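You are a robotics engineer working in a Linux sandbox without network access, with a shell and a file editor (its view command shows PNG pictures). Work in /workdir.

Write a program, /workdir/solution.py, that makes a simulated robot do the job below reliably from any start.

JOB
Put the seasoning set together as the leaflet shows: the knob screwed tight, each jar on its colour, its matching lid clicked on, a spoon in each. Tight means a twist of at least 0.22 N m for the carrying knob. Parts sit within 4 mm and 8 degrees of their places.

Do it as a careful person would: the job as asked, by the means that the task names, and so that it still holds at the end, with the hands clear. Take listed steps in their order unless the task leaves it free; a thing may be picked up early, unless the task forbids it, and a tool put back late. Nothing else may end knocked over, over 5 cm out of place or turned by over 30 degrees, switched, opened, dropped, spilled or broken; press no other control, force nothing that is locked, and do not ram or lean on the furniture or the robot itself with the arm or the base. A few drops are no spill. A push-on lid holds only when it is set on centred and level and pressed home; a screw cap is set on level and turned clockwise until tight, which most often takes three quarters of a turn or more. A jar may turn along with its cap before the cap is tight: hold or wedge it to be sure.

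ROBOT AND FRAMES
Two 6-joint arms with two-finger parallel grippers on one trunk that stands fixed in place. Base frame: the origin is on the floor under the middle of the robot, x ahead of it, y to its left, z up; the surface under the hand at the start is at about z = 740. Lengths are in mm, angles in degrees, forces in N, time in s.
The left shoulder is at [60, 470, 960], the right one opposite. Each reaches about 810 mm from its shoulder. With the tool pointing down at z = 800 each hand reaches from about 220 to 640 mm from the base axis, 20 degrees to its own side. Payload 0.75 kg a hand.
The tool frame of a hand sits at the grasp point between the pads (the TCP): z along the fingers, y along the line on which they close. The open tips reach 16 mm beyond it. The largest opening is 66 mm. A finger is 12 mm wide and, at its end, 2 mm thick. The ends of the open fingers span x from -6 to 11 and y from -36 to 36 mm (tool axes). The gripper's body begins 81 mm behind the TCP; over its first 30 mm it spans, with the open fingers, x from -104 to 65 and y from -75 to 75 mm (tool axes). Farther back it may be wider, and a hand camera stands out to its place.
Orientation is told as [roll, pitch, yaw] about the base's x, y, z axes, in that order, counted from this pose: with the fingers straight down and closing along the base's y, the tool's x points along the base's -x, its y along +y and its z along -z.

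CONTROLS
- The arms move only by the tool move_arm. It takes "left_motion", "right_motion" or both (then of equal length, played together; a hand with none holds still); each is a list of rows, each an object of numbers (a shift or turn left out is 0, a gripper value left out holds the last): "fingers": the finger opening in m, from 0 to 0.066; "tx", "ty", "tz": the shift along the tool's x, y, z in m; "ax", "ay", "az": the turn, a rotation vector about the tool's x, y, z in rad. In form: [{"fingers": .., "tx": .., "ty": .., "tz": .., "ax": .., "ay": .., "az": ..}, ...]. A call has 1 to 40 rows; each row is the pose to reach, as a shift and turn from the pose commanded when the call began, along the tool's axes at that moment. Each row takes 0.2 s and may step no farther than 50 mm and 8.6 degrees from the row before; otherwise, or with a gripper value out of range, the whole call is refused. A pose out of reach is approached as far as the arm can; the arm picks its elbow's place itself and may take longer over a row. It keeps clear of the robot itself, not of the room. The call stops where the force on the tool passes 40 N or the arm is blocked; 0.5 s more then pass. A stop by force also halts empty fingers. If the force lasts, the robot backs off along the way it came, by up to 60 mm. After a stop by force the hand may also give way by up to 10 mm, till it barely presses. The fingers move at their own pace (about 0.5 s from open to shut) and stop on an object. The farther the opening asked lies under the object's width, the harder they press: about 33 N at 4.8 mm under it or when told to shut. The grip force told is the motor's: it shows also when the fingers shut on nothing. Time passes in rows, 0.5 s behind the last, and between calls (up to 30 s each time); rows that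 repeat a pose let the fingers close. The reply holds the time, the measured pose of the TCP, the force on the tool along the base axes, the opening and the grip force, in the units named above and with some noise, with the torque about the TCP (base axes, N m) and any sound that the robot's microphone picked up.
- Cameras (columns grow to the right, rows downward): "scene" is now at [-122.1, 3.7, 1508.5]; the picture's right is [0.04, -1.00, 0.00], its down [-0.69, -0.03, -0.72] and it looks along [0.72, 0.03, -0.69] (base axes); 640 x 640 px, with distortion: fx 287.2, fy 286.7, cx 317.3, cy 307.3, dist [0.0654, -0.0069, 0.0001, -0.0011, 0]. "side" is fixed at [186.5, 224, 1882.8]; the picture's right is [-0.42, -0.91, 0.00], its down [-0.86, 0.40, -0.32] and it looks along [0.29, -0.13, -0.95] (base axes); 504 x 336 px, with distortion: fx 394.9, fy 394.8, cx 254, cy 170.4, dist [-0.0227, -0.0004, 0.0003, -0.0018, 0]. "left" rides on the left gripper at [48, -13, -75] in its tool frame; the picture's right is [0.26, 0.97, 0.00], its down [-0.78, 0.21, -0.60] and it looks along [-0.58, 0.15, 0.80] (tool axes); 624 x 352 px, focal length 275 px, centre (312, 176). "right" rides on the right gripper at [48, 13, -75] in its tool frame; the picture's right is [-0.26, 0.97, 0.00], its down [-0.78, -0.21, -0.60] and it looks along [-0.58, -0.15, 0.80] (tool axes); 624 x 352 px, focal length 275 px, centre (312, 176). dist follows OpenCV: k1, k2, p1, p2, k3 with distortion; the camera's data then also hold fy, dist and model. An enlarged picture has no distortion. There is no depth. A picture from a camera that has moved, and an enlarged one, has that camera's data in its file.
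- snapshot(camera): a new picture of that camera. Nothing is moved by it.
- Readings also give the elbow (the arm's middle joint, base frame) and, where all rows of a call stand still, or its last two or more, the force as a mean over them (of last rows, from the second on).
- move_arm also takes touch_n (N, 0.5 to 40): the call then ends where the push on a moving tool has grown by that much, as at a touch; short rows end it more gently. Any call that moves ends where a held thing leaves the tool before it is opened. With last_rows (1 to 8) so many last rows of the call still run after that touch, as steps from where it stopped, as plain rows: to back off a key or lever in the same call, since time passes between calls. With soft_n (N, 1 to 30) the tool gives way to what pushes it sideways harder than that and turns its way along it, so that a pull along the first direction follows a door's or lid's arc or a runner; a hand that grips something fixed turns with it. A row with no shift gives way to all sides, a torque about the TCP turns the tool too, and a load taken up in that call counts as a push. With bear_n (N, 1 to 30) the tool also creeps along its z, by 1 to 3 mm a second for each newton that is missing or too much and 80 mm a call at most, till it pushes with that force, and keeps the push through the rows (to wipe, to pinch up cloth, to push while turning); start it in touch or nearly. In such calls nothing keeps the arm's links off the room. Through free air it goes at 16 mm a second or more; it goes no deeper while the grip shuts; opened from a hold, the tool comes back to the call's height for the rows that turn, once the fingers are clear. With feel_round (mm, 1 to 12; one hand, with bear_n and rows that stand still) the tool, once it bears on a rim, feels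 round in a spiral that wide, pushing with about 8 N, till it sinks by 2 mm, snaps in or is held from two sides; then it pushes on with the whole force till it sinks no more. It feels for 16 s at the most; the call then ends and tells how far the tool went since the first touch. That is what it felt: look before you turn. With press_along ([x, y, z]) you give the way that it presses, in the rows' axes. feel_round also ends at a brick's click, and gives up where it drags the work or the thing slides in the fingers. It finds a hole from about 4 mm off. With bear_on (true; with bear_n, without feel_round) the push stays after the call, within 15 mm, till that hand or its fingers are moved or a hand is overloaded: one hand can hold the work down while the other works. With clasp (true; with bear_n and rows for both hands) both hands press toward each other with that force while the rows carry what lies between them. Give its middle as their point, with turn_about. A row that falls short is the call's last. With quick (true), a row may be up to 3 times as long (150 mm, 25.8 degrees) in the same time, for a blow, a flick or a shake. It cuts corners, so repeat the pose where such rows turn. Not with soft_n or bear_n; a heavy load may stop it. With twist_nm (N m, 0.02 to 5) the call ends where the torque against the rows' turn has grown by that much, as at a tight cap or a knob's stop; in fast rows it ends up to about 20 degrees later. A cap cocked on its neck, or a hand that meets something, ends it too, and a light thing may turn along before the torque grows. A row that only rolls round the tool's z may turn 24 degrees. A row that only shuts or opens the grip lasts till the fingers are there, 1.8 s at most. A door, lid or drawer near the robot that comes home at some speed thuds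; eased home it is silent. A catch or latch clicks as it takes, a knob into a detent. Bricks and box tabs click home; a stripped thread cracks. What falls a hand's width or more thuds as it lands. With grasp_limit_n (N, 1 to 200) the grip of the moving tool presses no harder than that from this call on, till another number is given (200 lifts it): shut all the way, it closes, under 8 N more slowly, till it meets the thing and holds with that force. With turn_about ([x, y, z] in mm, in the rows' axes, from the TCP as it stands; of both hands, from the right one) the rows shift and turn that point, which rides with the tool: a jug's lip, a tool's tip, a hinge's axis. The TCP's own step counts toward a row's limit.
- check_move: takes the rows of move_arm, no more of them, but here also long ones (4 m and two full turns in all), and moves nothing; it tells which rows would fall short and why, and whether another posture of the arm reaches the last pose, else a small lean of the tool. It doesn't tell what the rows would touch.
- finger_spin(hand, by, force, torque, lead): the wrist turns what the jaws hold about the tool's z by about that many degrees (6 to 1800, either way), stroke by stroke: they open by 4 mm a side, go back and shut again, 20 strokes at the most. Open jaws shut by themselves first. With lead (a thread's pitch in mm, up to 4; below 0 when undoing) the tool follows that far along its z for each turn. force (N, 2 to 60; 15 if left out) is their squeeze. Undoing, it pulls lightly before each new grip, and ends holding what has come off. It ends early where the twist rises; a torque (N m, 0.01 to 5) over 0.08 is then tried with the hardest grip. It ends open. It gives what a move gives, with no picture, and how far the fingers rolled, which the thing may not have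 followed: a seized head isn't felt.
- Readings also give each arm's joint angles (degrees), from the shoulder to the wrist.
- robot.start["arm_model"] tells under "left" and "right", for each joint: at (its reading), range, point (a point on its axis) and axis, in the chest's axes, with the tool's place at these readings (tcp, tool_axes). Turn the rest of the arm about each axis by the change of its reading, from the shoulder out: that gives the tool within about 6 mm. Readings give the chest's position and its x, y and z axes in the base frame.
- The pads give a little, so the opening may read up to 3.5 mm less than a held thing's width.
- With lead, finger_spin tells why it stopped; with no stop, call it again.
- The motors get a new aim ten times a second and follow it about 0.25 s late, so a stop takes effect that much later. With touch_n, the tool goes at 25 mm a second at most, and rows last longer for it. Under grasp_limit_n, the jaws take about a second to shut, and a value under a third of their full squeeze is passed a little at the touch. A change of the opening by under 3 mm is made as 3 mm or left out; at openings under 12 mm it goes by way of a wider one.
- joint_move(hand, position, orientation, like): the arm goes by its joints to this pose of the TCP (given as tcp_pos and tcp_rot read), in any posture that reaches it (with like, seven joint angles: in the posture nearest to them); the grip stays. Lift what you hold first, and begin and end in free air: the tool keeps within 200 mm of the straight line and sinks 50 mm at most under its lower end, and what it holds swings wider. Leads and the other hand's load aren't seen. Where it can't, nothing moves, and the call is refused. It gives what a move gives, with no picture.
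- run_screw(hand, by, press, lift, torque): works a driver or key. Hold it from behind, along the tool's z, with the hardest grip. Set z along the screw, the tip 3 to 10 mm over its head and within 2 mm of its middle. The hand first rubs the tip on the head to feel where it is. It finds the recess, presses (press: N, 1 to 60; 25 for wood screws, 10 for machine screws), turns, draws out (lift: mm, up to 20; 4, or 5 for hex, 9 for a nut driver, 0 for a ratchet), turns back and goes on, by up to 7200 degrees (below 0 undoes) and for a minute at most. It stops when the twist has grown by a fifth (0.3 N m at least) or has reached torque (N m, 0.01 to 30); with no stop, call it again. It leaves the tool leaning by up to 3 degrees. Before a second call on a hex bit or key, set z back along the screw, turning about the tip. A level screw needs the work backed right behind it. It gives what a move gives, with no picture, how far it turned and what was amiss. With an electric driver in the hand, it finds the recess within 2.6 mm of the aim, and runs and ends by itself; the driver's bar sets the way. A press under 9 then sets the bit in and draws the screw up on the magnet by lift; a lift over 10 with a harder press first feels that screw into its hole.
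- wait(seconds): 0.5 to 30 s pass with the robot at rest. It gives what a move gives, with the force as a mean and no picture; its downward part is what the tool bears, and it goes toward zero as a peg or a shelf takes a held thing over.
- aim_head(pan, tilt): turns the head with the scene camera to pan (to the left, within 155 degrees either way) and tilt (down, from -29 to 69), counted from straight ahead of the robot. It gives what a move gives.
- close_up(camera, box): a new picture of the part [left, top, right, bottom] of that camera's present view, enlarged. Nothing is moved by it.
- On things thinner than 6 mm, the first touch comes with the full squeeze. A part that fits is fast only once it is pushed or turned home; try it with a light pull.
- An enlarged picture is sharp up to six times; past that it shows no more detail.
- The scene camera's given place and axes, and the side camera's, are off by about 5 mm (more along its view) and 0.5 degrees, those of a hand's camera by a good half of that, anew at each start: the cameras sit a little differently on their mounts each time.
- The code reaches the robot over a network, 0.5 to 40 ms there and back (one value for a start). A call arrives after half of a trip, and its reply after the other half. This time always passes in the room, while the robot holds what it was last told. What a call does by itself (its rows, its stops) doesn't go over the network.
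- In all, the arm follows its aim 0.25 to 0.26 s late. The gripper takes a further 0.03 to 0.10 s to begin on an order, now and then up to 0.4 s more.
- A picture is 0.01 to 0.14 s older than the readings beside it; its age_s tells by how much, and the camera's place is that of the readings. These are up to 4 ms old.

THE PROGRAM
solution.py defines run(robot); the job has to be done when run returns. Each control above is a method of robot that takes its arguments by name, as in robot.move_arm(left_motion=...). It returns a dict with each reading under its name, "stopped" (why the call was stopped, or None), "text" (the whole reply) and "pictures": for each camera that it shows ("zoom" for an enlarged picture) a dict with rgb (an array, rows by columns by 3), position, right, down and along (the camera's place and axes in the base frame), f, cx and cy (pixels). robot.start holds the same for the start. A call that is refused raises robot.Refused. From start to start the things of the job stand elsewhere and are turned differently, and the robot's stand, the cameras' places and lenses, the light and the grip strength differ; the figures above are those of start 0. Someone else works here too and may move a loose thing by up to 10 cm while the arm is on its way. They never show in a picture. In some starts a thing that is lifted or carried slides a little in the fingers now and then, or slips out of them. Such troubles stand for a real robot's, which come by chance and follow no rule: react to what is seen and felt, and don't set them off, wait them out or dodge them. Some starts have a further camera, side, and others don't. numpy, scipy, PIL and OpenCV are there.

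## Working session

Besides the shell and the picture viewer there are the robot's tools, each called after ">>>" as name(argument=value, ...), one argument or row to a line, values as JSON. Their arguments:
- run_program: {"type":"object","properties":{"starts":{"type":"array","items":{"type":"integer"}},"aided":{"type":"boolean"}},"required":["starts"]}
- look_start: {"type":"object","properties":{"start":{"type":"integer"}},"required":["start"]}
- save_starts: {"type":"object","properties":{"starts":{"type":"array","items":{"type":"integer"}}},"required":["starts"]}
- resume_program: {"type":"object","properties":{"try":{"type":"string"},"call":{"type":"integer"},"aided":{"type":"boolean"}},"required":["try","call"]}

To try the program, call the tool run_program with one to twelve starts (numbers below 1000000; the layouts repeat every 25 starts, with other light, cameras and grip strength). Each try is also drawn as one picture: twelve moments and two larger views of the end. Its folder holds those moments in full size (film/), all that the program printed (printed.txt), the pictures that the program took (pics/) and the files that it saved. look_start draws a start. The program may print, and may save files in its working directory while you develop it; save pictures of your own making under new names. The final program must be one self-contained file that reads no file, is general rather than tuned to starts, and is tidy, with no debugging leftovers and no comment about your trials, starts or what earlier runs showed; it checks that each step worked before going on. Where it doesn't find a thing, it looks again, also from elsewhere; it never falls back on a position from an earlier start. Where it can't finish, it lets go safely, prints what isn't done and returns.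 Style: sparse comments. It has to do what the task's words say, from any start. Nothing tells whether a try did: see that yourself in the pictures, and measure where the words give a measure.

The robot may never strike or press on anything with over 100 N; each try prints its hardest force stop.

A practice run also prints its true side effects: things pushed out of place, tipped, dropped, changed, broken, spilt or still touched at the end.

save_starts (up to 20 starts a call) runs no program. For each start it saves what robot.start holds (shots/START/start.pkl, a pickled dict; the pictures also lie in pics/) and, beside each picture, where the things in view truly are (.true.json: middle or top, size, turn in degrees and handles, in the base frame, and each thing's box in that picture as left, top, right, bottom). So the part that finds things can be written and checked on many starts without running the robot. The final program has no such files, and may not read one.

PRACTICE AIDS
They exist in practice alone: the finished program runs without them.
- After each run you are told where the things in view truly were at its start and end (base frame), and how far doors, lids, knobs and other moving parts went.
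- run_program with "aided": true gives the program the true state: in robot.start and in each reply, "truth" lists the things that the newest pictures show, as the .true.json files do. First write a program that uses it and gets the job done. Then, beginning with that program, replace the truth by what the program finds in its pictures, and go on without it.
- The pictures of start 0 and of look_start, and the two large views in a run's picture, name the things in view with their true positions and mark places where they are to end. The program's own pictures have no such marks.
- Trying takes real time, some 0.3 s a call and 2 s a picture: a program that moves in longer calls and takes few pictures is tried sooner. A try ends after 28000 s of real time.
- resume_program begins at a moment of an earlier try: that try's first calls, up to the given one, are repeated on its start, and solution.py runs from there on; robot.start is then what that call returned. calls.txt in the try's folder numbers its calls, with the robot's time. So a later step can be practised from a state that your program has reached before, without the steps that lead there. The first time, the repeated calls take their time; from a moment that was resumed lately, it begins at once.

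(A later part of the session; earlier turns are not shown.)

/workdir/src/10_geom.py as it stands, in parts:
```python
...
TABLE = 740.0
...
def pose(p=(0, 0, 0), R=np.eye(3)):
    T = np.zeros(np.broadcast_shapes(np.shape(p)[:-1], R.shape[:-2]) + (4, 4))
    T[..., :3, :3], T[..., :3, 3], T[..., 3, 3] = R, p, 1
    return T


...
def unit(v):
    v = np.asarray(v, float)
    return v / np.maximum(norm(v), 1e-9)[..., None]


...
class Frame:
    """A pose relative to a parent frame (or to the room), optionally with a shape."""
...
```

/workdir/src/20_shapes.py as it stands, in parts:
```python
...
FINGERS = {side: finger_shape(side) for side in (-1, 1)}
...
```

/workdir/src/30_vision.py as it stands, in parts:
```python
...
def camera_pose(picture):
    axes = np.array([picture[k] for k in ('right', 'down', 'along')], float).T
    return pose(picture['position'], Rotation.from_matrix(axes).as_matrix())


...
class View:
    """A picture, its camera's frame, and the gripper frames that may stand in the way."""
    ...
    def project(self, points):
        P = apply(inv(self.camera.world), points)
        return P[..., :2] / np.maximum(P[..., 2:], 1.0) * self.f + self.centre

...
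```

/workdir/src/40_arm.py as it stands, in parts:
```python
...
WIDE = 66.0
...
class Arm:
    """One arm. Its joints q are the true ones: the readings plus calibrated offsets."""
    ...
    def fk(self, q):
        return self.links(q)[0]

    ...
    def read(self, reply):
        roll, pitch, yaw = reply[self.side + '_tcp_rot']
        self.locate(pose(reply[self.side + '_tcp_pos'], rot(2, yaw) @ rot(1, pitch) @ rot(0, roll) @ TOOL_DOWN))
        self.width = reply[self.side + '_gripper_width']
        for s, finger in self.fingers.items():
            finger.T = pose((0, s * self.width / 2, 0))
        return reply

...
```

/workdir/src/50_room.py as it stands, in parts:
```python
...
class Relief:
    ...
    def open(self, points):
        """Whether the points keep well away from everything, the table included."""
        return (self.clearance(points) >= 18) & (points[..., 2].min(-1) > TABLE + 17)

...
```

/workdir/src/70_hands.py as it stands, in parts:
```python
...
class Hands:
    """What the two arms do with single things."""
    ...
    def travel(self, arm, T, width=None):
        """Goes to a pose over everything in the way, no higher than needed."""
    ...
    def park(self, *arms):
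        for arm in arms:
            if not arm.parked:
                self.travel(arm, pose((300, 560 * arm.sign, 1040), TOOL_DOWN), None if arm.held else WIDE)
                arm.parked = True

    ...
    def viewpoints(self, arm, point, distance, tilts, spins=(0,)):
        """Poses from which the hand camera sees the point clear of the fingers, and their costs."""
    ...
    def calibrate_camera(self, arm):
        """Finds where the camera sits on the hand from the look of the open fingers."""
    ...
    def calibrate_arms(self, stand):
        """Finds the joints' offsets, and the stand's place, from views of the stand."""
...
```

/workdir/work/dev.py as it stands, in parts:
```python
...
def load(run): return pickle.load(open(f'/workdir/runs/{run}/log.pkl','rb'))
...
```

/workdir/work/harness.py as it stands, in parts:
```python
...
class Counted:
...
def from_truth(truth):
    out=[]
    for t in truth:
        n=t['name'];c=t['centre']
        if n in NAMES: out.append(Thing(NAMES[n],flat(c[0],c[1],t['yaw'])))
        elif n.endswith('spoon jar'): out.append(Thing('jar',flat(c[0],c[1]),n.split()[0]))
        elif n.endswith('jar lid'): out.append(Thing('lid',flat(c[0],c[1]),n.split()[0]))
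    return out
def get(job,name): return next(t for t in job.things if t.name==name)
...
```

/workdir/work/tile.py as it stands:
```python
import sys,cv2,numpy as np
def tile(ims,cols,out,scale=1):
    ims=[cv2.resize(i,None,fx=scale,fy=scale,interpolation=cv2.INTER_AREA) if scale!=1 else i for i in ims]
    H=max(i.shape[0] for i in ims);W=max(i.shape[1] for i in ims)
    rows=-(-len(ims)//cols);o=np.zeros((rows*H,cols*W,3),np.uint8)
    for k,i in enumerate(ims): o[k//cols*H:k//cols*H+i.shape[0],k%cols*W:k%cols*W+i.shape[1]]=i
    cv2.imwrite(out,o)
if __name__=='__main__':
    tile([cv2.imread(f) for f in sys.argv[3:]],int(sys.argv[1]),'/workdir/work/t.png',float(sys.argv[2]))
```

```bash
cd /workdir; cat work/harness.py work/e3.py work/build.py; ls src work; ls runs | tail -20
```

```text
# ---- development harness
import os, pickle, time, traceback, json
np.set_printoptions(precision=2, suppress=True, linewidth=200)
class Counted:
    def __init__(s, robot, n=0): s._r=robot; s.n=n; s.last=robot.start; s.truth=robot.start.get('truth'); s.secs=0
    def __getattr__(s, k):
        v=getattr(s._r,k)
        if k in('start','Refused') or not callable(v): return v
        def f(**a):
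            s.n+=1; t=time.time()
            try: r=v(**a)
            finally: s.secs+=time.time()-t
            if 'left_tcp_pos' in r: s.last=r
            if r.get('truth') is not None: s.truth=r['truth']
            if r.get('stopped'): print(f'[{s.n}] STOP',r['stopped'])
            for line in r.get('text','').split('\n'):
                if any(w in line.lower() for w in('sound','click','thud','crack','heard')): print(f'[{s.n}] SOUND',line)
            return r
        return f
MOVES=[]
_send=Arm.send
def send_(self,aims,width=None,**o):
    r=_send(self,aims,width,**o)
    MOVES.append(dict(n=self.robot.n,side=self.side,goal=self.goal.copy(),q=self.q.copy(),way=self.way.copy(),bias=self.bias.copy(),rows=len(aims),F=r[self.side+'_ft_force'],M=r[self.side+'_ft_torque'],w=self.width,held=self.held and self.held.kind,t=r['t'],miss=self.tool.T[:3,3]-self.fk(self.goal)[:3,3]))
    return r
Arm.send=send_
def note_(self,tag,view,outlines,*extra):
    n=self.robot.n
    im=np.ascontiguousarray(view.rgb[...,::-1])
    sup=[]
    for o in outlines:
        if o.view is not view: continue
        o.place(); sup.append(round(o.support(),2))
        for p in o.uv[::2]:
            q=p*16
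            if np.abs(q).max()<1e6: cv2.circle(im,(int(q[0]),int(q[1])),12,(0,255,0),-1,cv2.LINE_AA,4)
    cv2.putText(im,f'{n} {tag}',(5,im.shape[0]-8),0,.7,(0,0,255),2)
    note_.k=getattr(note_,'k',0)+1
    cv2.imwrite(f'n{n:04d}_{note_.k%10}.jpg',im)
    print(f'[{n}]',tag,sup,*[np.round(e/[1,1,1,DEG,DEG,DEG],1) if np.shape(e)==(6,) else e for e in extra])
Hands.note=note_
ARMKEYS='offset bias way load parked goal wish synced aim mount expected'.split()
def checkpoint(job,tag):
    frames=[job.left.tool,job.right.tool]+job.things
    st=dict(n=job.robot.n,arms=[{**{k:getattr(a,k,None) for k in ARMKEYS},'cam':a.camera.T,'held':a.held and job.things.index(a.held)} for a in job.arms],
        things=[({k:v for k,v in t.__dict__.items() if k not in('parent','shape')},None if t.parent is None else frames.index(t.parent)) for t in job.things],
        extra={k:v for k,v in job.__dict__.items() if isinstance(v,(np.ndarray,int,float,str))})
    pickle.dump(st,open(f'cp_{tag}.pkl','wb')); print(f'== checkpoint {tag} call {job.robot.n} t={job.robot.last["t"]} real={time.time()-T0:.0f} incalls={job.robot.secs:.0f}')
def restore(cls,robot,path):
    st=pickle.load(open(path,'rb'))
    robot.start['pictures']={h:dict(position=[0,0,0],right=[1,0,0],down=[0,1,0],along=[0,0,1]) for h in('left','right')}
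    job=cls(Counted(robot,st['n']))
    job.things[:]=[Thing(d['kind'],d['T'],d['colour']) for d,_ in st['things']]
    frames=[job.left.tool,job.right.tool]+job.things
    for t,(d,p) in zip(job.things,st['things']): t.__dict__.update(d); t.parent=None if p is None else frames[p]
    for a,d in zip(job.arms,st['arms']):
        for k in ARMKEYS: setattr(a,k,d[k])
        a.camera.T=d['cam']; a.held=None if d['held'] is None else job.things[d['held']]; a.read(robot.start)
    job.__dict__.update(st['extra'])
    return job
NAMES={'seasoning stand base':'stand','short spacer':'short spacer','jar guard':'guard','long spacer':'long spacer','carrying knob':'knob'}
def from_truth(truth):
    out=[]
    for t in truth:
        n=t['name'];c=t['centre']
        if n in NAMES: out.append(Thing(NAMES[n],flat(c[0],c[1],t['yaw'])))
        elif n.endswith('spoon jar'): out.append(Thing('jar',flat(c[0],c[1]),n.split()[0]))
        elif n.endswith('jar lid'): out.append(Thing('lid',flat(c[0],c[1]),n.split()[0]))
    return out
def get(job,name): return next(t for t in job.things if t.name==name)
T0=time.time()
def run(robot):
    try: experiment(robot)
    except Exception: print(traceback.format_exc()[-900:])
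    finally: pickle.dump(MOVES,open('moves.pkl','wb'))
def free_spot(job,thing,keep):
    rel=job.relief([thing]);d=cv2.distanceTransform((rel.heights==0).astype(np.uint8),cv2.DIST_L2,5)*CELL
    best=None
    for x in range(290,600,10):
        for y in range(-520,-150,10):
            r=np.hypot(x-60,y+470)
            if r>520 or r<260: continue
            c=min(d[cells(np.array([x,y,0.]))],np.hypot(x-keep[0],y-keep[1])-120,75)-.02*np.hypot(x-thing.pos[0],y-thing.pos[1])
            if best is None or c>best[0]: best=(c,x,y)
    return flat(*best[1:])
def thread(job,name,z,arms,turns=None):
    stand=get(job,'stand');t=get(job,name);place=flat(0,0,0,z);entry=POST_TOP-z
    p=job.plan(t,stand.world@place,arms,entry=entry,turns=turns,drops=(0,10,20,30,40,50));print(name,p.cost,p.arm.side,p.turn,p.drop,p.grasp[:3,2])
    a=p.arm;job.pick(a,t,p.grasp)
    tool=job.enter(a,stand,place@flat(0,0,p.turn,0),entry,True)
    a.move(tool(p.drop-2),20);print('down',a.miss(t.T[:3,3]))
    job.release(a,stand);t.T=place
    a.move(shifted(a.fk(a.goal),30*UP),15)
    job.park(a.other)
def experiment(robot):
    job=Hands(Counted(robot));r=job.robot
    job.park(*job.arms)
    r.snapshot(camera='scene')
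    job.things+=from_truth(r.truth)+[Thing('lid',flat(390,-270),'blue')]
    for a in job.arms: job.calibrate_camera(a)
    stand=get(job,'stand');job.calibrate_arms(stand)
    checkpoint(job,'cal')
    for n in('long spacer','short spacer','yellow jar','knob'):
        t=get(job,n);tg=free_spot(job,t,(400,-70));p=job.plan(t,tg,[job.right])
        job.pick(p.arm,t,p.grasp);job.set_down(p.arm,tg@flat(0,0,p.turn,0))
    a=job.right;tg=flat(400,-80,49-90)
    p=job.plan(stand,tg,[a],turns=(0,90,180,270))
    job.pick(a,stand,p.grasp);job.set_down(a,tg@flat(0,0,p.turn,0))
    checkpoint(job,'stand')
    thread(job,'short spacer',PLATE_TOP,job.arms);checkpoint(job,'short')
    thread(job,'guard',PLATE_TOP+22,job.arms,(0,90,180,270));checkpoint(job,'guard')
    thread(job,'long spacer',PLATE_TOP+50,job.arms);checkpoint(job,'long')
    t=get(job,'knob');z=PLATE_TOP+120;place=flat(0,0,0,z)
    p=job.plan(t,stand.world@place,[a],tilts=[0],entry=POST_TOP-z)
    job.pick(a,t,p.grasp@pose((3,0,0)));checkpoint(job,'knobheld')
    try: job.enter(a,stand,place@flat(0,0,p.turn,0),POST_TOP-z,True,depth=7)
    finally: checkpoint(job,'knob')
import sys,glob
s=''.join(open(f).read() for f in sorted(glob.glob('/workdir/src/*.py')))
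if len(sys.argv)>1: s+='\n'+open('/workdir/work/harness.py').read()+'\n'+open(sys.argv[1]).read()
open('/workdir/solution.py','w').write(s.rstrip()+'\n');compile(s,'solution.py','exec')
src:
10_geom.py
20_shapes.py
30_vision.py
40_arm.py
50_room.py
70_hands.py

work:
arm_err.pkl
arm_err.py
build.py
c_guard.png
c_jar.png
c_knob.png
c_lid.png
c_long.png
c_short.png
c_stand.png
cal_finger.py
cal_obj.py
dev.py
e1.py
e2.py
e3.py
e4.py
harness.py
m0.png
m1.png
m2.png
mont.py
mount.pkl
mv.py
t.png
t1.png
tile.py
x_lib.py
002_start0
004_start0
005_start0
006_start0
007_start0
008_start0
008_start5
009_start0
010_start0
011_start0
012_start0
013_start0
014_start0
015_start0
016_start0
017_start0
```

```bash
cd /workdir; ls runs/017_start0 runs/017_start0/film | head -80; tail -30 runs/017_start0/printed.txt; ls shots shots/0 shots/0/pics
```

```text
runs/017_start0:
calls.txt
cp_cal.pkl
cp_stand.pkl
film
film.png
moves.pkl
n0009_1.jpg
n0011_2.jpg
n0013_3.jpg
n0015_4.jpg
n0017_5.jpg
n0019_6.jpg
n0022_7.jpg
n0024_8.jpg
n0026_9.jpg
n0028_0.jpg
n0030_1.jpg
n0032_2.jpg
n0034_3.jpg
n0040_4.jpg
n0047_5.jpg
n0053_6.jpg
n0060_7.jpg
n0066_8.jpg
n0073_9.jpg
n0079_0.jpg
n0086_1.jpg
n0092_2.jpg
n0099_3.jpg
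pics
printed.txt
solution.py

runs/017_start0/film:
00_0s.png
01_8s.png
02_22s.png
03_40s.png
04_57s.png
05_69s.png
06_86s.png
07_98s.png
08_110s.png
09_129s.png
10_147s.png
11_159s.png
[47] sight short spacer [0.56]
gripped short spacer 16.6 miss [-0.2  1.4  0.3]
[53] hold short spacer [0.83] [-0.7  0.1  0.1  0.  -2.1  0. ]
[60] sight yellow jar [0.77]
gripped yellow jar 51.1 miss [-1.2  1.9  0.9]
[66] hold yellow jar [0.76] [ 0.3  0.3  0.8  0.1  0.  -0. ]
[73] sight knob [0.84]
gripped knob 32.6 miss [ 0.2 -1.2  0.5]
[79] hold knob [0.76] [ 0.1  0.  -0.2 -0.7  0.6 -0. ]
[86] sight stand [0.91]
gripped stand 7.0 miss [ 1.4 -1.3  1.8]
[92] hold stand [0.93] [ 0.7 -1.  -0.4 -0.5 -0.3 -0.1]
== checkpoint stand call 97 t=151.3 real=211 incalls=205
short spacer 4.646740673277975 right 52.5 20 [-0.24  0.24 -0.94]
[99] sight short spacer [0.64]
gripped short spacer 0.0 miss [-0.3 -0.7  0.7]
Traceback (most recent call last):
  File "solution.py", line 1097, in run
    try: experiment(robot)
         ~~~~~~~~~~^^^^^^^
  File "solution.py", line 1135, in experiment
    thread(job,'short spacer',PLATE_TOP,job.arms);checkpoint(job,'short')
    ~~~~~~^^^^^^^^^^^^^^^^^^^^^^^^^^^^^^^^^^^^^^^
  File "solution.py", line 1114, in thread
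    a=p.arm;job.pick(a,t,p.grasp)
            ~~~~~~~~^^^^^^^^^^^^^
  File "solution.py", line 931, in pick
    raise Mishap(f'the fingers missed the {thing.name}')
<run_path>.Mishap: the fingers missed the short spacer

shots:
0
1
10
11
12
13
14
2
3
4
5
6
7
8
9

shots/0:
pics
start.pkl

shots/0/pics:
000_left.json
000_left.png
000_left.true.json
000_right.json
000_right.png
000_right.true.json
000_scene.json
000_scene.png
000_scene.true.json
000_side.json
000_side.png
000_side.true.json
```

View /workdir/start0/pics/000_scene.png

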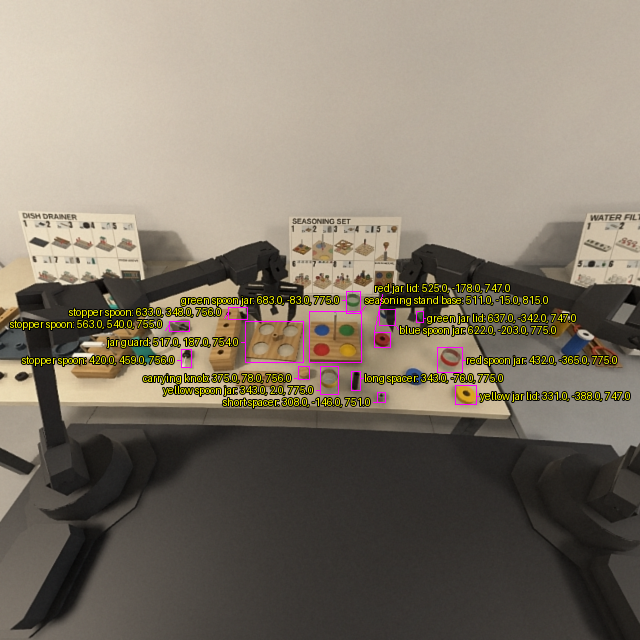

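```bash
cd /workdir; python3 work/tile.py 2 0.9 runs/017_start0/n0099_3.jpg runs/017_start0/n0047_5.jpg runs/017_start0/film/10_147s.png runs/017_start0/film/11_159s.png; tail -12 runs/017_start0/calls.txt | cut -c1-200
```

```text
91 142.2 s move_arm
92 142.2 s snapshot
93 147.1 s move_arm
94 148.5 s move_arm
95 149.2 s move_arm
96 150.1 s move_arm
97 151.3 s move_arm
98 155.2 s move_arm
99 155.2 s snapshot
100 156.3 s move_arm
101 157.7 s move_arm
102 158.6 s move_arm
```

View /workdir/work/t.png

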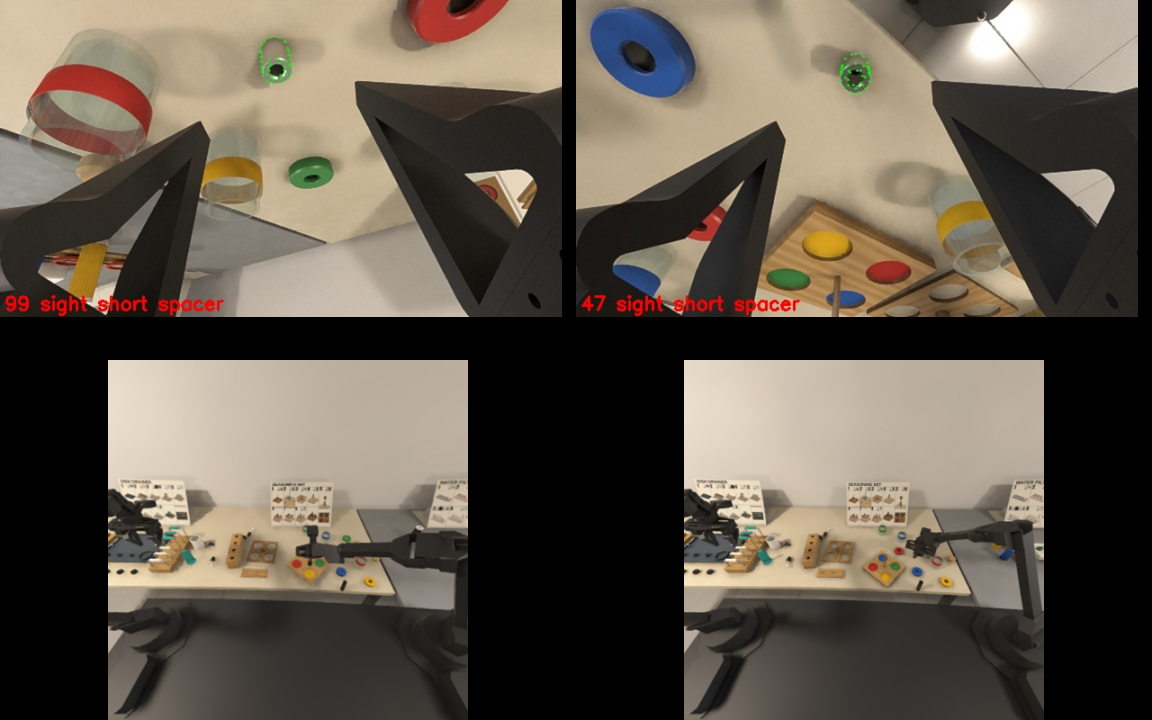

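```bash
cd /workdir; cat > work/e5.py <<'EOF'
def experiment(robot):
    job=Hands(Counted(robot));r=job.robot
    Hands.note=lambda *a:None
    job.park(*job.arms)
    r.aim_head(pan=0,tilt=45)
    p=r.snapshot(camera='scene')['pictures']['scene'];D=dict(scene=p,truth=r.truth,tiles=[],hand=[])
    v=View(p,Frame(camera_pose(p)))
    uv=v.project(np.array(list(itertools.product((200,800),(-640,660),(740,860))),float))
    lo,hi=uv.min(0),uv.max(0);S=round(v.f/2.1)
    n=np.ceil((hi-lo-8)/(S-8)).astype(int);print(lo,hi,S,n)
    for x in np.linspace(lo[0],hi[0]-S,n[0]):
        for y in np.linspace(lo[1],hi[1]-S,n[1]):
            D['tiles'].append(r.close_up(camera='scene',box=[int(x),int(y),int(x)+S,int(y)+S])['pictures']['zoom'])
    job.things+=from_truth(D['truth'])
    for a in job.arms: job.calibrate_camera(a)
    _view=Arm.view
    def view(self,*a,**k):
        v=_view(self,*a,**k);D['hand'].append(dict(side=self.side,rgb=v.rgb,f=v.f,centre=v.centre,raw=self.q-self.offset,w=self.width));return v
    Arm.view=view
    job.calibrate_arms(get(job,'stand'))
    for a,pts in ((job.right,[(400,-350),(620,-300)]),(job.left,[(620,200),(620,480),(380,480),(380,200)])):
        job.park(a.other)
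        for x,y in pts:
            poses,cost=job.viewpoints(a,np.array([x,y,TABLE]),330,(0,15,30,45))
            cam=poses@a.camera.T;ray=unit(np.array([x,y,TABLE])-cam[:,:3,3])
            i=np.argmin(cost+20*(1+ray[:,2]))
            job.travel(a,poses[i],WIDE);a.view()
    for h in D['hand']:
        a=getattr(job,h['side']);h['tool']=a.fk(h['raw']+a.offset);h['mount']=a.camera.T
    D['stand']=get(job,'stand').T
    job.park(*job.arms);r.snapshot(camera='scene');D['truth2']=r.truth
    pickle.dump(D,open('survey.pkl','wb'));print(r.last['t'],len(D['truth']))
EOF
python3 work/build.py work/e5.py
```

```text
(no output)
```

>>> run_program(
  starts=[0,1,2,3,4,5],
  aided=true,
)

```text
start 0: the program ran to its end; ended at 89 s after 58 calls; force stops 0; side effects: none; picture: runs/018_start0/film.png
truly, at the start (base frame, mm): seasoning stand base middle [511.0, -15.0, 815.0], turned -89.0 degrees; short spacer middle [308.0, -146.0, 751.0], turned -127.0 degrees; jar guard middle [517.0, 187.0, 754.0], turned -4.0 degrees; long spacer middle [343.0, -76.0, 775.0], turned 94.0 degrees; red spoon jar middle [432.0, -365.0, 775.0], turned 132.0 degrees; stopper spoon middle [563.0, 540.0, 755.0], turned -12.0 degrees; yellow spoon jar middle [343.0, 2.0, 775.0], turned 177.0 degrees; stopper spoon middle [420.0, 459.0, 756.0], turned 104.0 degrees; green spoon jar middle [683.0, -83.0, 775.0], turned -24.0 degrees; stopper spoon middle [633.0, 348.0, 756.0], turned -24.0 degrees; blue spoon jar middle [622.0, -203.0, 775.0], turned -167.0 degrees; stopper spoon middle [675.0, 294.0, 755.0], turned -111.0 degrees; carrying knob middle [375.0, 78.0, 756.0], turned -19.0 degrees; red jar lid middle [525.0, -178.0, 747.0], turned 104.0 degrees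; yellow jar lid middle [331.0, -388.0, 747.0], turned -106.0 degrees; green jar lid middle [637.0, -342.0, 747.0], turned 119.0 degrees
truly, at the end (base frame, mm): seasoning stand base middle [511.0, -15.0, 815.0], turned -89.0 degrees; short spacer middle [308.0, -146.0, 751.0], turned -127.0 degrees; jar guard middle [517.0, 187.0, 754.0], turned -4.0 degrees; long spacer middle [343.0, -76.0, 775.0], turned 94.0 degrees; red spoon jar middle [432.0, -365.0, 775.0], turned 132.0 degrees; stopper spoon middle [563.0, 540.0, 755.0], turned -12.0 degrees; yellow spoon jar middle [343.0, 2.0, 775.0], turned 177.0 degrees; stopper spoon middle [420.0, 459.0, 756.0], turned 104.0 degrees; green spoon jar middle [683.0, -83.0, 775.0], turned -24.0 degrees; stopper spoon middle [633.0, 348.0, 756.0], turned -24.0 degrees; blue spoon jar middle [622.0, -203.0, 775.0], turned -167.0 degrees; stopper spoon middle [675.0, 294.0, 755.0], turned -111.0 degrees; carrying knob middle [375.0, 78.0, 756.0], turned -19.0 degrees; red jar lid middle [525.0, -178.0, 747.0], turned 104.0 degrees; yellow jar lid middle [331.0, -388.0, 747.0], turned -106.0 degrees; green jar lid middle [637.0, -342.0, 747.0], turned 119.0 degrees
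[ 40.2  256.82] [585.02 424.37] 137 [5 2]
offsets [-1.11  0.43 -0.34  3.35  0.15 -1.75  0.79  0.43 -0.43 -1.78  0.16 -0.91 -1.1  -0.93 -0.09] misfit [1.4 1.6 1.4 1.4 1.8 1.4 0.5 0.7 0.5 0.9 0.4 0.6]
88.7 16

start 1: the program ran to its end; ended at 82 s after 59 calls; force stops 0; side effects: none; picture: runs/018_start1/film.png
truly, at the start (base frame, mm): seasoning stand base middle [535.0, -47.0, 815.0], turned 21.0 degrees; short spacer middle [394.0, 107.0, 751.0], turned 85.0 degrees; jar guard middle [535.0, 181.0, 754.0], turned 86.0 degrees; long spacer middle [652.0, 329.0, 775.0], turned 82.0 degrees; red spoon jar middle [587.0, -205.0, 775.0], turned -98.0 degrees; stopper spoon middle [366.0, 27.0, 755.0], turned -153.0 degrees; yellow spoon jar middle [334.0, -173.0, 775.0], turned -168.0 degrees; stopper spoon middle [368.0, 199.0, 756.0], turned -20.0 degrees; green spoon jar middle [443.0, -207.0, 775.0], turned 65.0 degrees; stopper spoon middle [518.0, 381.0, 756.0], turned 23.0 degrees; blue spoon jar middle [351.0, -62.0, 775.0], turned 97.0 degrees; stopper spoon middle [413.0, 239.0, 755.0], turned -168.0 degrees; carrying knob middle [300.0, 5.0, 756.0], turned 178.0 degrees; red jar lid middle [382.0, -332.0, 747.0], turned 36.0 degrees; yellow jar lid middle [289.0, -450.0, 747.0], turned 9.0 degrees; green jar lid middle [427.0, -417.0, 747.0], turned 97.0 degrees
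truly, at the end (base frame, mm): seasoning stand base middle [535.0, -47.0, 815.0], turned 21.0 degrees; short spacer middle [394.0, 107.0, 751.0], turned 85.0 degrees; jar guard middle [535.0, 181.0, 754.0], turned 86.0 degrees; long spacer middle [652.0, 329.0, 775.0], turned 82.0 degrees; red spoon jar middle [587.0, -205.0, 775.0], turned -98.0 degrees; stopper spoon middle [366.0, 27.0, 755.0], turned -153.0 degrees; yellow spoon jar middle [334.0, -173.0, 775.0], turned -168.0 degrees; stopper spoon middle [368.0, 199.0, 756.0], turned -20.0 degrees; green spoon jar middle [443.0, -207.0, 775.0], turned 65.0 degrees; stopper spoon middle [518.0, 381.0, 756.0], turned 23.0 degrees; blue spoon jar middle [351.0, -62.0, 775.0], turned 97.0 degrees; stopper spoon middle [413.0, 239.0, 755.0], turned -168.0 degrees; carrying knob middle [300.0, 5.0, 756.0], turned 178.0 degrees; red jar lid middle [382.0, -332.0, 747.0], turned 36.0 degrees; yellow jar lid middle [289.0, -450.0, 747.0], turned 9.0 degrees; green jar lid middle [427.0, -417.0, 747.0], turned 97.0 degrees
[ 34.73 254.69] [589.69 425.69] 139 [5 2]
offsets [ 0.86 -0.04  0.39 -0.1   0.57 -1.42 -0.5   0.21 -0.41  2.81 -1.28 -1.7   4.6   4.09  0.78] misfit [0.5 1.2 0.8 0.4 0.3 1.4 0.4 0.6 0.4 0.4 0.4 0.5]
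82.1 16

start 2: the program ran to its end; ended at 88 s after 59 calls; force stops 0; side effects: none; picture: runs/018_start2/film.png
truly, at the start (base frame, mm): seasoning stand base middle [524.0, 28.0, 815.0], turned 85.0 degrees; short spacer middle [359.0, 131.0, 751.0], turned 134.0 degrees; jar guard middle [474.0, 301.0, 754.0], turned -90.0 degrees; long spacer middle [617.0, 330.0, 775.0], turned -145.0 degrees; red spoon jar middle [519.0, -160.0, 775.0], turned -54.0 degrees; stopper spoon middle [373.0, 441.0, 786.0], turned 121.0 degrees; yellow spoon jar middle [362.0, -178.0, 775.0], turned -22.0 degrees; stopper spoon middle [364.0, 489.0, 755.0], turned -170.0 degrees; green spoon jar middle [631.0, -276.0, 775.0], turned -104.0 degrees; stopper spoon middle [551.0, 171.0, 755.0], turned -10.0 degrees; blue spoon jar middle [361.0, -346.0, 775.0], turned -176.0 degrees; stopper spoon middle [353.0, 377.0, 755.0], turned 83.0 degrees; carrying knob middle [294.0, 130.0, 756.0], turned -174.0 degrees; red jar lid middle [292.0, -2.0, 747.0], turned 179.0 degrees; yellow jar lid middle [481.0, -313.0, 747.0], turned -86.0 degrees; green jar lid middle [387.0, -82.0, 747.0], turned -103.0 degrees
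truly, at the end (base frame, mm): seasoning stand base middle [524.0, 28.0, 815.0], turned 85.0 degrees; short spacer middle [359.0, 131.0, 751.0], turned 134.0 degrees; jar guard middle [474.0, 301.0, 754.0], turned -90.0 degrees; long spacer middle [617.0, 330.0, 775.0], turned -145.0 degrees; red spoon jar middle [519.0, -160.0, 775.0], turned -54.0 degrees; stopper spoon middle [373.0, 441.0, 786.0], turned 121.0 degrees; yellow spoon jar middle [362.0, -178.0, 775.0], turned -22.0 degrees; stopper spoon middle [364.0, 489.0, 755.0], turned -170.0 degrees; green spoon jar middle [631.0, -276.0, 775.0], turned -104.0 degrees; stopper spoon middle [551.0, 171.0, 755.0], turned -10.0 degrees; blue spoon jar middle [361.0, -346.0, 775.0], turned -176.0 degrees; stopper spoon middle [353.0, 377.0, 755.0], turned 83.0 degrees; carrying knob middle [294.0, 130.0, 756.0], turned -174.0 degrees; red jar lid middle [292.0, -2.0, 747.0], turned 179.0 degrees; yellow jar lid middle [481.0, -313.0, 747.0], turned -86.0 degrees; green jar lid middle [387.0, -82.0, 747.0], turned -103.0 degrees
[ 47.71 257.59] [577.3  420.65] 133 [5 2]
offsets [ 0.27  0.12 -0.33 -1.24 -1.07 -2.15 -0.04  0.2  -0.07 -0.37 -0.84  2.16 -0.29 -3.86  0.47] misfit [1.6 0.6 0.6 1.  0.9 1.1 0.4 0.5 0.3 0.7 0.2 0.8]
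87.7 16

start 3: the program ran to its end; ended at 92 s after 59 calls; force stops 0; side effects: none; picture: runs/018_start3/film.png
truly, at the start (base frame, mm): seasoning stand base middle [470.0, 38.0, 815.0], turned -84.0 degrees; short spacer middle [347.0, 465.0, 751.0], turned -56.0 degrees; jar guard middle [462.0, 276.0, 754.0], turned -85.0 degrees; long spacer middle [282.0, 193.0, 783.0], turned 16.0 degrees; red spoon jar middle [428.0, -166.0, 775.0], turned -153.0 degrees; stopper spoon middle [341.0, 272.0, 755.0], turned 120.0 degrees; yellow spoon jar middle [665.0, -281.0, 775.0], turned 39.0 degrees; stopper spoon middle [441.0, 496.0, 756.0], turned -122.0 degrees; green spoon jar middle [288.0, -230.0, 775.0], turned 127.0 degrees; stopper spoon middle [293.0, 383.0, 755.0], turned 0.0 degrees; blue spoon jar middle [624.0, -34.0, 775.0], turned 109.0 degrees; stopper spoon middle [616.0, 262.0, 755.0], turned 165.0 degrees; carrying knob middle [626.0, 136.0, 756.0], turned 15.0 degrees; red jar lid middle [602.0, -122.0, 747.0], turned -65.0 degrees; yellow jar lid middle [332.0, -327.0, 747.0], turned -48.0 degrees; green jar lid middle [307.0, 125.0, 747.0], turned -1.0 degrees
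truly, at the end (base frame, mm): seasoning stand base middle [470.0, 38.0, 815.0], turned -84.0 degrees; short spacer middle [347.0, 465.0, 751.0], turned -56.0 degrees; jar guard middle [462.0, 276.0, 754.0], turned -85.0 degrees; long spacer middle [282.0, 193.0, 783.0], turned 16.0 degrees; red spoon jar middle [428.0, -166.0, 775.0], turned -153.0 degrees; stopper spoon middle [341.0, 272.0, 755.0], turned 120.0 degrees; yellow spoon jar middle [665.0, -281.0, 775.0], turned 39.0 degrees; stopper spoon middle [441.0, 496.0, 756.0], turned -122.0 degrees; green spoon jar middle [288.0, -230.0, 775.0], turned 127.0 degrees; stopper spoon middle [293.0, 383.0, 755.0], turned 0.0 degrees; blue spoon jar middle [624.0, -34.0, 775.0], turned 109.0 degrees; stopper spoon middle [616.0, 262.0, 755.0], turned 165.0 degrees; carrying knob middle [626.0, 136.0, 756.0], turned 15.0 degrees; red jar lid middle [602.0, -122.0, 747.0], turned -65.0 degrees; yellow jar lid middle [332.0, -327.0, 747.0], turned -48.0 degrees; green jar lid middle [307.0, 125.0, 747.0], turned -1.0 degrees
[ 58.36 259.35] [568.42 416.72] 128 [5 2]
offsets [-0.01  0.06 -0.19 -2.59 -1.3  -0.46 -0.33  0.17  0.19 -2.52  2.28  1.61  9.37 -2.19 -0.8 ] misfit [1.3 0.6 0.8 0.5 0.6 0.5 0.4 0.8 0.4 0.5 0.5 0.6]
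91.9 16

start 4: the program ran to its end; ended at 87 s after 59 calls; force stops 0; side effects: none; picture: runs/018_start4/film.png
truly, at the start (base frame, mm): seasoning stand base middle [480.0, -90.0, 815.0], turned -90.0 degrees; short spacer middle [460.0, 190.0, 751.0], turned 69.0 degrees; jar guard middle [595.0, 115.0, 754.0], turned 165.0 degrees; long spacer middle [337.0, -138.0, 775.0], turned -130.0 degrees; red spoon jar middle [654.0, -273.0, 775.0], turned -83.0 degrees; stopper spoon middle [371.0, 110.0, 755.0], turned 37.0 degrees; yellow spoon jar middle [607.0, -446.0, 775.0], turned -14.0 degrees; stopper spoon middle [432.0, 38.0, 755.0], turned -151.0 degrees; green spoon jar middle [382.0, -500.0, 775.0], turned 92.0 degrees; stopper spoon middle [421.0, 121.0, 756.0], turned -168.0 degrees; blue spoon jar middle [543.0, -268.0, 775.0], turned -23.0 degrees; stopper spoon middle [395.0, 359.0, 755.0], turned -154.0 degrees; carrying knob middle [311.0, 0.0, 756.0], turned -66.0 degrees; red jar lid middle [363.0, -263.0, 747.0], turned 134.0 degrees; yellow jar lid middle [368.0, -375.0, 747.0], turned -135.0 degrees; green jar lid middle [634.0, -145.0, 747.0], turned -116.0 degrees
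truly, at the end (base frame, mm): seasoning stand base middle [480.0, -90.0, 815.0], turned -90.0 degrees; short spacer middle [460.0, 190.0, 751.0], turned 69.0 degrees; jar guard middle [595.0, 115.0, 754.0], turned 165.0 degrees; long spacer middle [337.0, -138.0, 775.0], turned -130.0 degrees; red spoon jar middle [654.0, -273.0, 775.0], turned -83.0 degrees; stopper spoon middle [371.0, 110.0, 755.0], turned 37.0 degrees; yellow spoon jar middle [607.0, -446.0, 775.0], turned -14.0 degrees; stopper spoon middle [432.0, 38.0, 755.0], turned -151.0 degrees; green spoon jar middle [382.0, -500.0, 775.0], turned 92.0 degrees; stopper spoon middle [421.0, 121.0, 756.0], turned -168.0 degrees; blue spoon jar middle [543.0, -268.0, 775.0], turned -23.0 degrees; stopper spoon middle [395.0, 359.0, 755.0], turned -154.0 degrees; carrying knob middle [311.0, 0.0, 756.0], turned -66.0 degrees; red jar lid middle [363.0, -263.0, 747.0], turned 134.0 degrees; yellow jar lid middle [368.0, -375.0, 747.0], turned -135.0 degrees; green jar lid middle [634.0, -145.0, 747.0], turned -116.0 degrees
[ 56.56 259.5 ] [568.49 417.26] 129 [5 2]
offsets [ 0.72  0.08  0.16  0.12  2.07  5.17  0.81  0.01  0.04 -0.99 -1.74 -0.1  -3.36  2.45  0.49] misfit [0.4 1.1 0.7 0.9 0.4 1.2 0.3 0.5 0.4 0.7 0.9 0.8]
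87.2 16

start 5: the program ran to its end; ended at 88 s after 59 calls; force stops 0; side effects: none; picture: runs/018_start5/film.png
truly, at the start (base frame, mm): seasoning stand base middle [563.0, -3.0, 815.0], turned 79.0 degrees; short spacer middle [338.0, 98.0, 751.0], turned 155.0 degrees; jar guard middle [507.0, 207.0, 754.0], turned -85.0 degrees; long spacer middle [314.0, 43.0, 775.0], turned -92.0 degrees; red spoon jar middle [532.0, -230.0, 775.0], turned 6.0 degrees; stopper spoon middle [420.0, 446.0, 755.0], turned 20.0 degrees; yellow spoon jar middle [517.0, -367.0, 775.0], turned 143.0 degrees; stopper spoon middle [659.0, 155.0, 756.0], turned -90.0 degrees; green spoon jar middle [687.0, -253.0, 775.0], turned -3.0 degrees; stopper spoon middle [460.0, 504.0, 755.0], turned 137.0 degrees; blue spoon jar middle [693.0, -174.0, 775.0], turned 129.0 degrees; stopper spoon middle [684.0, 343.0, 755.0], turned -63.0 degrees; carrying knob middle [312.0, -45.0, 756.0], turned -23.0 degrees; red jar lid middle [408.0, 35.0, 747.0], turned -123.0 degrees; yellow jar lid middle [348.0, -365.0, 747.0], turned -114.0 degrees; green jar lid middle [411.0, -119.0, 747.0], turned -176.0 degrees
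truly, at the end (base frame, mm): seasoning stand base middle [563.0, -3.0, 815.0], turned 79.0 degrees; short spacer middle [338.0, 98.0, 751.0], turned 155.0 degrees; jar guard middle [507.0, 207.0, 754.0], turned -85.0 degrees; long spacer middle [314.0, 43.0, 775.0], turned -92.0 degrees; red spoon jar middle [532.0, -230.0, 775.0], turned 6.0 degrees; stopper spoon middle [420.0, 446.0, 755.0], turned 20.0 degrees; yellow spoon jar middle [517.0, -367.0, 775.0], turned 143.0 degrees; stopper spoon middle [659.0, 155.0, 756.0], turned -90.0 degrees; green spoon jar middle [687.0, -253.0, 775.0], turned -3.0 degrees; stopper spoon middle [460.0, 504.0, 755.0], turned 137.0 degrees; blue spoon jar middle [693.0, -174.0, 775.0], turned 129.0 degrees; stopper spoon middle [684.0, 343.0, 755.0], turned -63.0 degrees; carrying knob middle [312.0, -45.0, 756.0], turned -23.0 degrees; red jar lid middle [408.0, 35.0, 747.0], turned -123.0 degrees; yellow jar lid middle [348.0, -365.0, 747.0], turned -114.0 degrees; green jar lid middle [411.0, -119.0, 747.0], turned -176.0 degrees
[ 66.5  260.92] [558.87 412.65] 124 [5 2]
offsets [-0.01  0.24 -0.37 -1.25  0.2   0.11  0.08  0.2  -0.08 -1.41  1.68  2.7  -4.52  1.9  -0.47] misfit [0.7 0.6 0.3 1.  0.7 0.8 0.7 0.4 0.6 0.8 0.5 0.3]
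87.5 16
```

```bash
cd /workdir; cat > work/sv.py <<'EOF'
import glob,pickle,sys,time
exec(''.join(open(f).read() for f in sorted(glob.glob('/workdir/src/*.py'))))
np.set_printoptions(precision=2, suppress=True, linewidth=200)
def survey(s): return pickle.load(open(sorted(glob.glob(f'/workdir/runs/*_start{s}/survey.pkl'))[-1],'rb'))
def hand_view(h):
    tool=Frame(h['tool']);cam=Frame(h['mount'],tool)
    fingers=[Frame(pose((0,s*h['w']/2,0)),tool,FINGERS[s]) for s in FINGERS]
    return View(dict(rgb=h['rgb'],f=h['f'],cx=h['centre'][0]+.5,cy=h['centre'][1]+.5),cam,fingers)
def save(name,rgb): cv2.imwrite(name,np.ascontiguousarray(rgb[...,::-1]))
EOF
cat > /tmp/a.py <<'EOF'
exec(open('/workdir/work/sv.py').read())
D=survey(0)
for t in D['tiles']: print(t['f'],t['cx'],t['cy'],t['along'],t['rgb'].shape,t['rgb'][300:340,300:340].mean((0,1)).round())
def mosaic(tiles,f=1300):
    corners=np.array([[(np.array(c)-(t['cx'],t['cy']))/t['f']*f for c in ((0,0),t['rgb'].shape[1::-1])] for t in tiles])
    lo,hi=corners[:,0].min(0),corners[:,1].max(0);size=tuple((hi-lo).astype(int))
    out=np.zeros(size[::-1]+(3,),np.uint8)
    for t,c in zip(tiles,corners):
        s=f/t['f'];M=np.c_[np.eye(2)*s,c[0]-lo+(s-1)/2]
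        cv2.warpAffine(t['rgb'],M,size,out,cv2.INTER_LINEAR,cv2.BORDER_TRANSPARENT)
    return out
ims=[mosaic(survey(s)['tiles'])[:,250:-250] for s in (0,2)]
w=min(i.shape[1] for i in ims)
save('/workdir/work/t.png',np.vstack([i[:,:w] for i in ims]));print(ims[0].shape)
EOF
python3 /tmp/a.py
```

```text
1365.6 1272.2 240.0 [ 0.71  0.   -0.71] (640, 640, 3) [160. 126.  81.]
1371.2 1274.6 95.5 [ 0.71  0.   -0.71] (640, 640, 3) [111.  83.  48.]
1347.5 810.5 240.1 [ 0.71  0.   -0.71] (640, 640, 3) [142. 106.  62.]
1353.8 812.2 95.4 [ 0.71  0.   -0.71] (640, 640, 3) [140. 104.  62.]
1345.2 341.8 240.1 [ 0.71  0.   -0.71] (640, 640, 3) [ 39.  67. 114.]
1347.5 341.8 96.2 [ 0.71  0.   -0.71] (640, 640, 3) [114.  91.  63.]
1346.0 -128.2 240.2 [ 0.71  0.   -0.71] (640, 640, 3) [162. 146. 118.]
1352.2 -129.9 95.7 [ 0.71  0.   -0.71] (640, 640, 3) [179. 160. 131.]
1360.9 -591.5 240.3 [ 0.71  0.   -0.71] (640, 640, 3) [107. 101.  93.]
1366.4 -593.9 95.6 [ 0.71  0.   -0.71] (640, 640, 3) [123. 119. 111.]
(756, 1887, 3)
```

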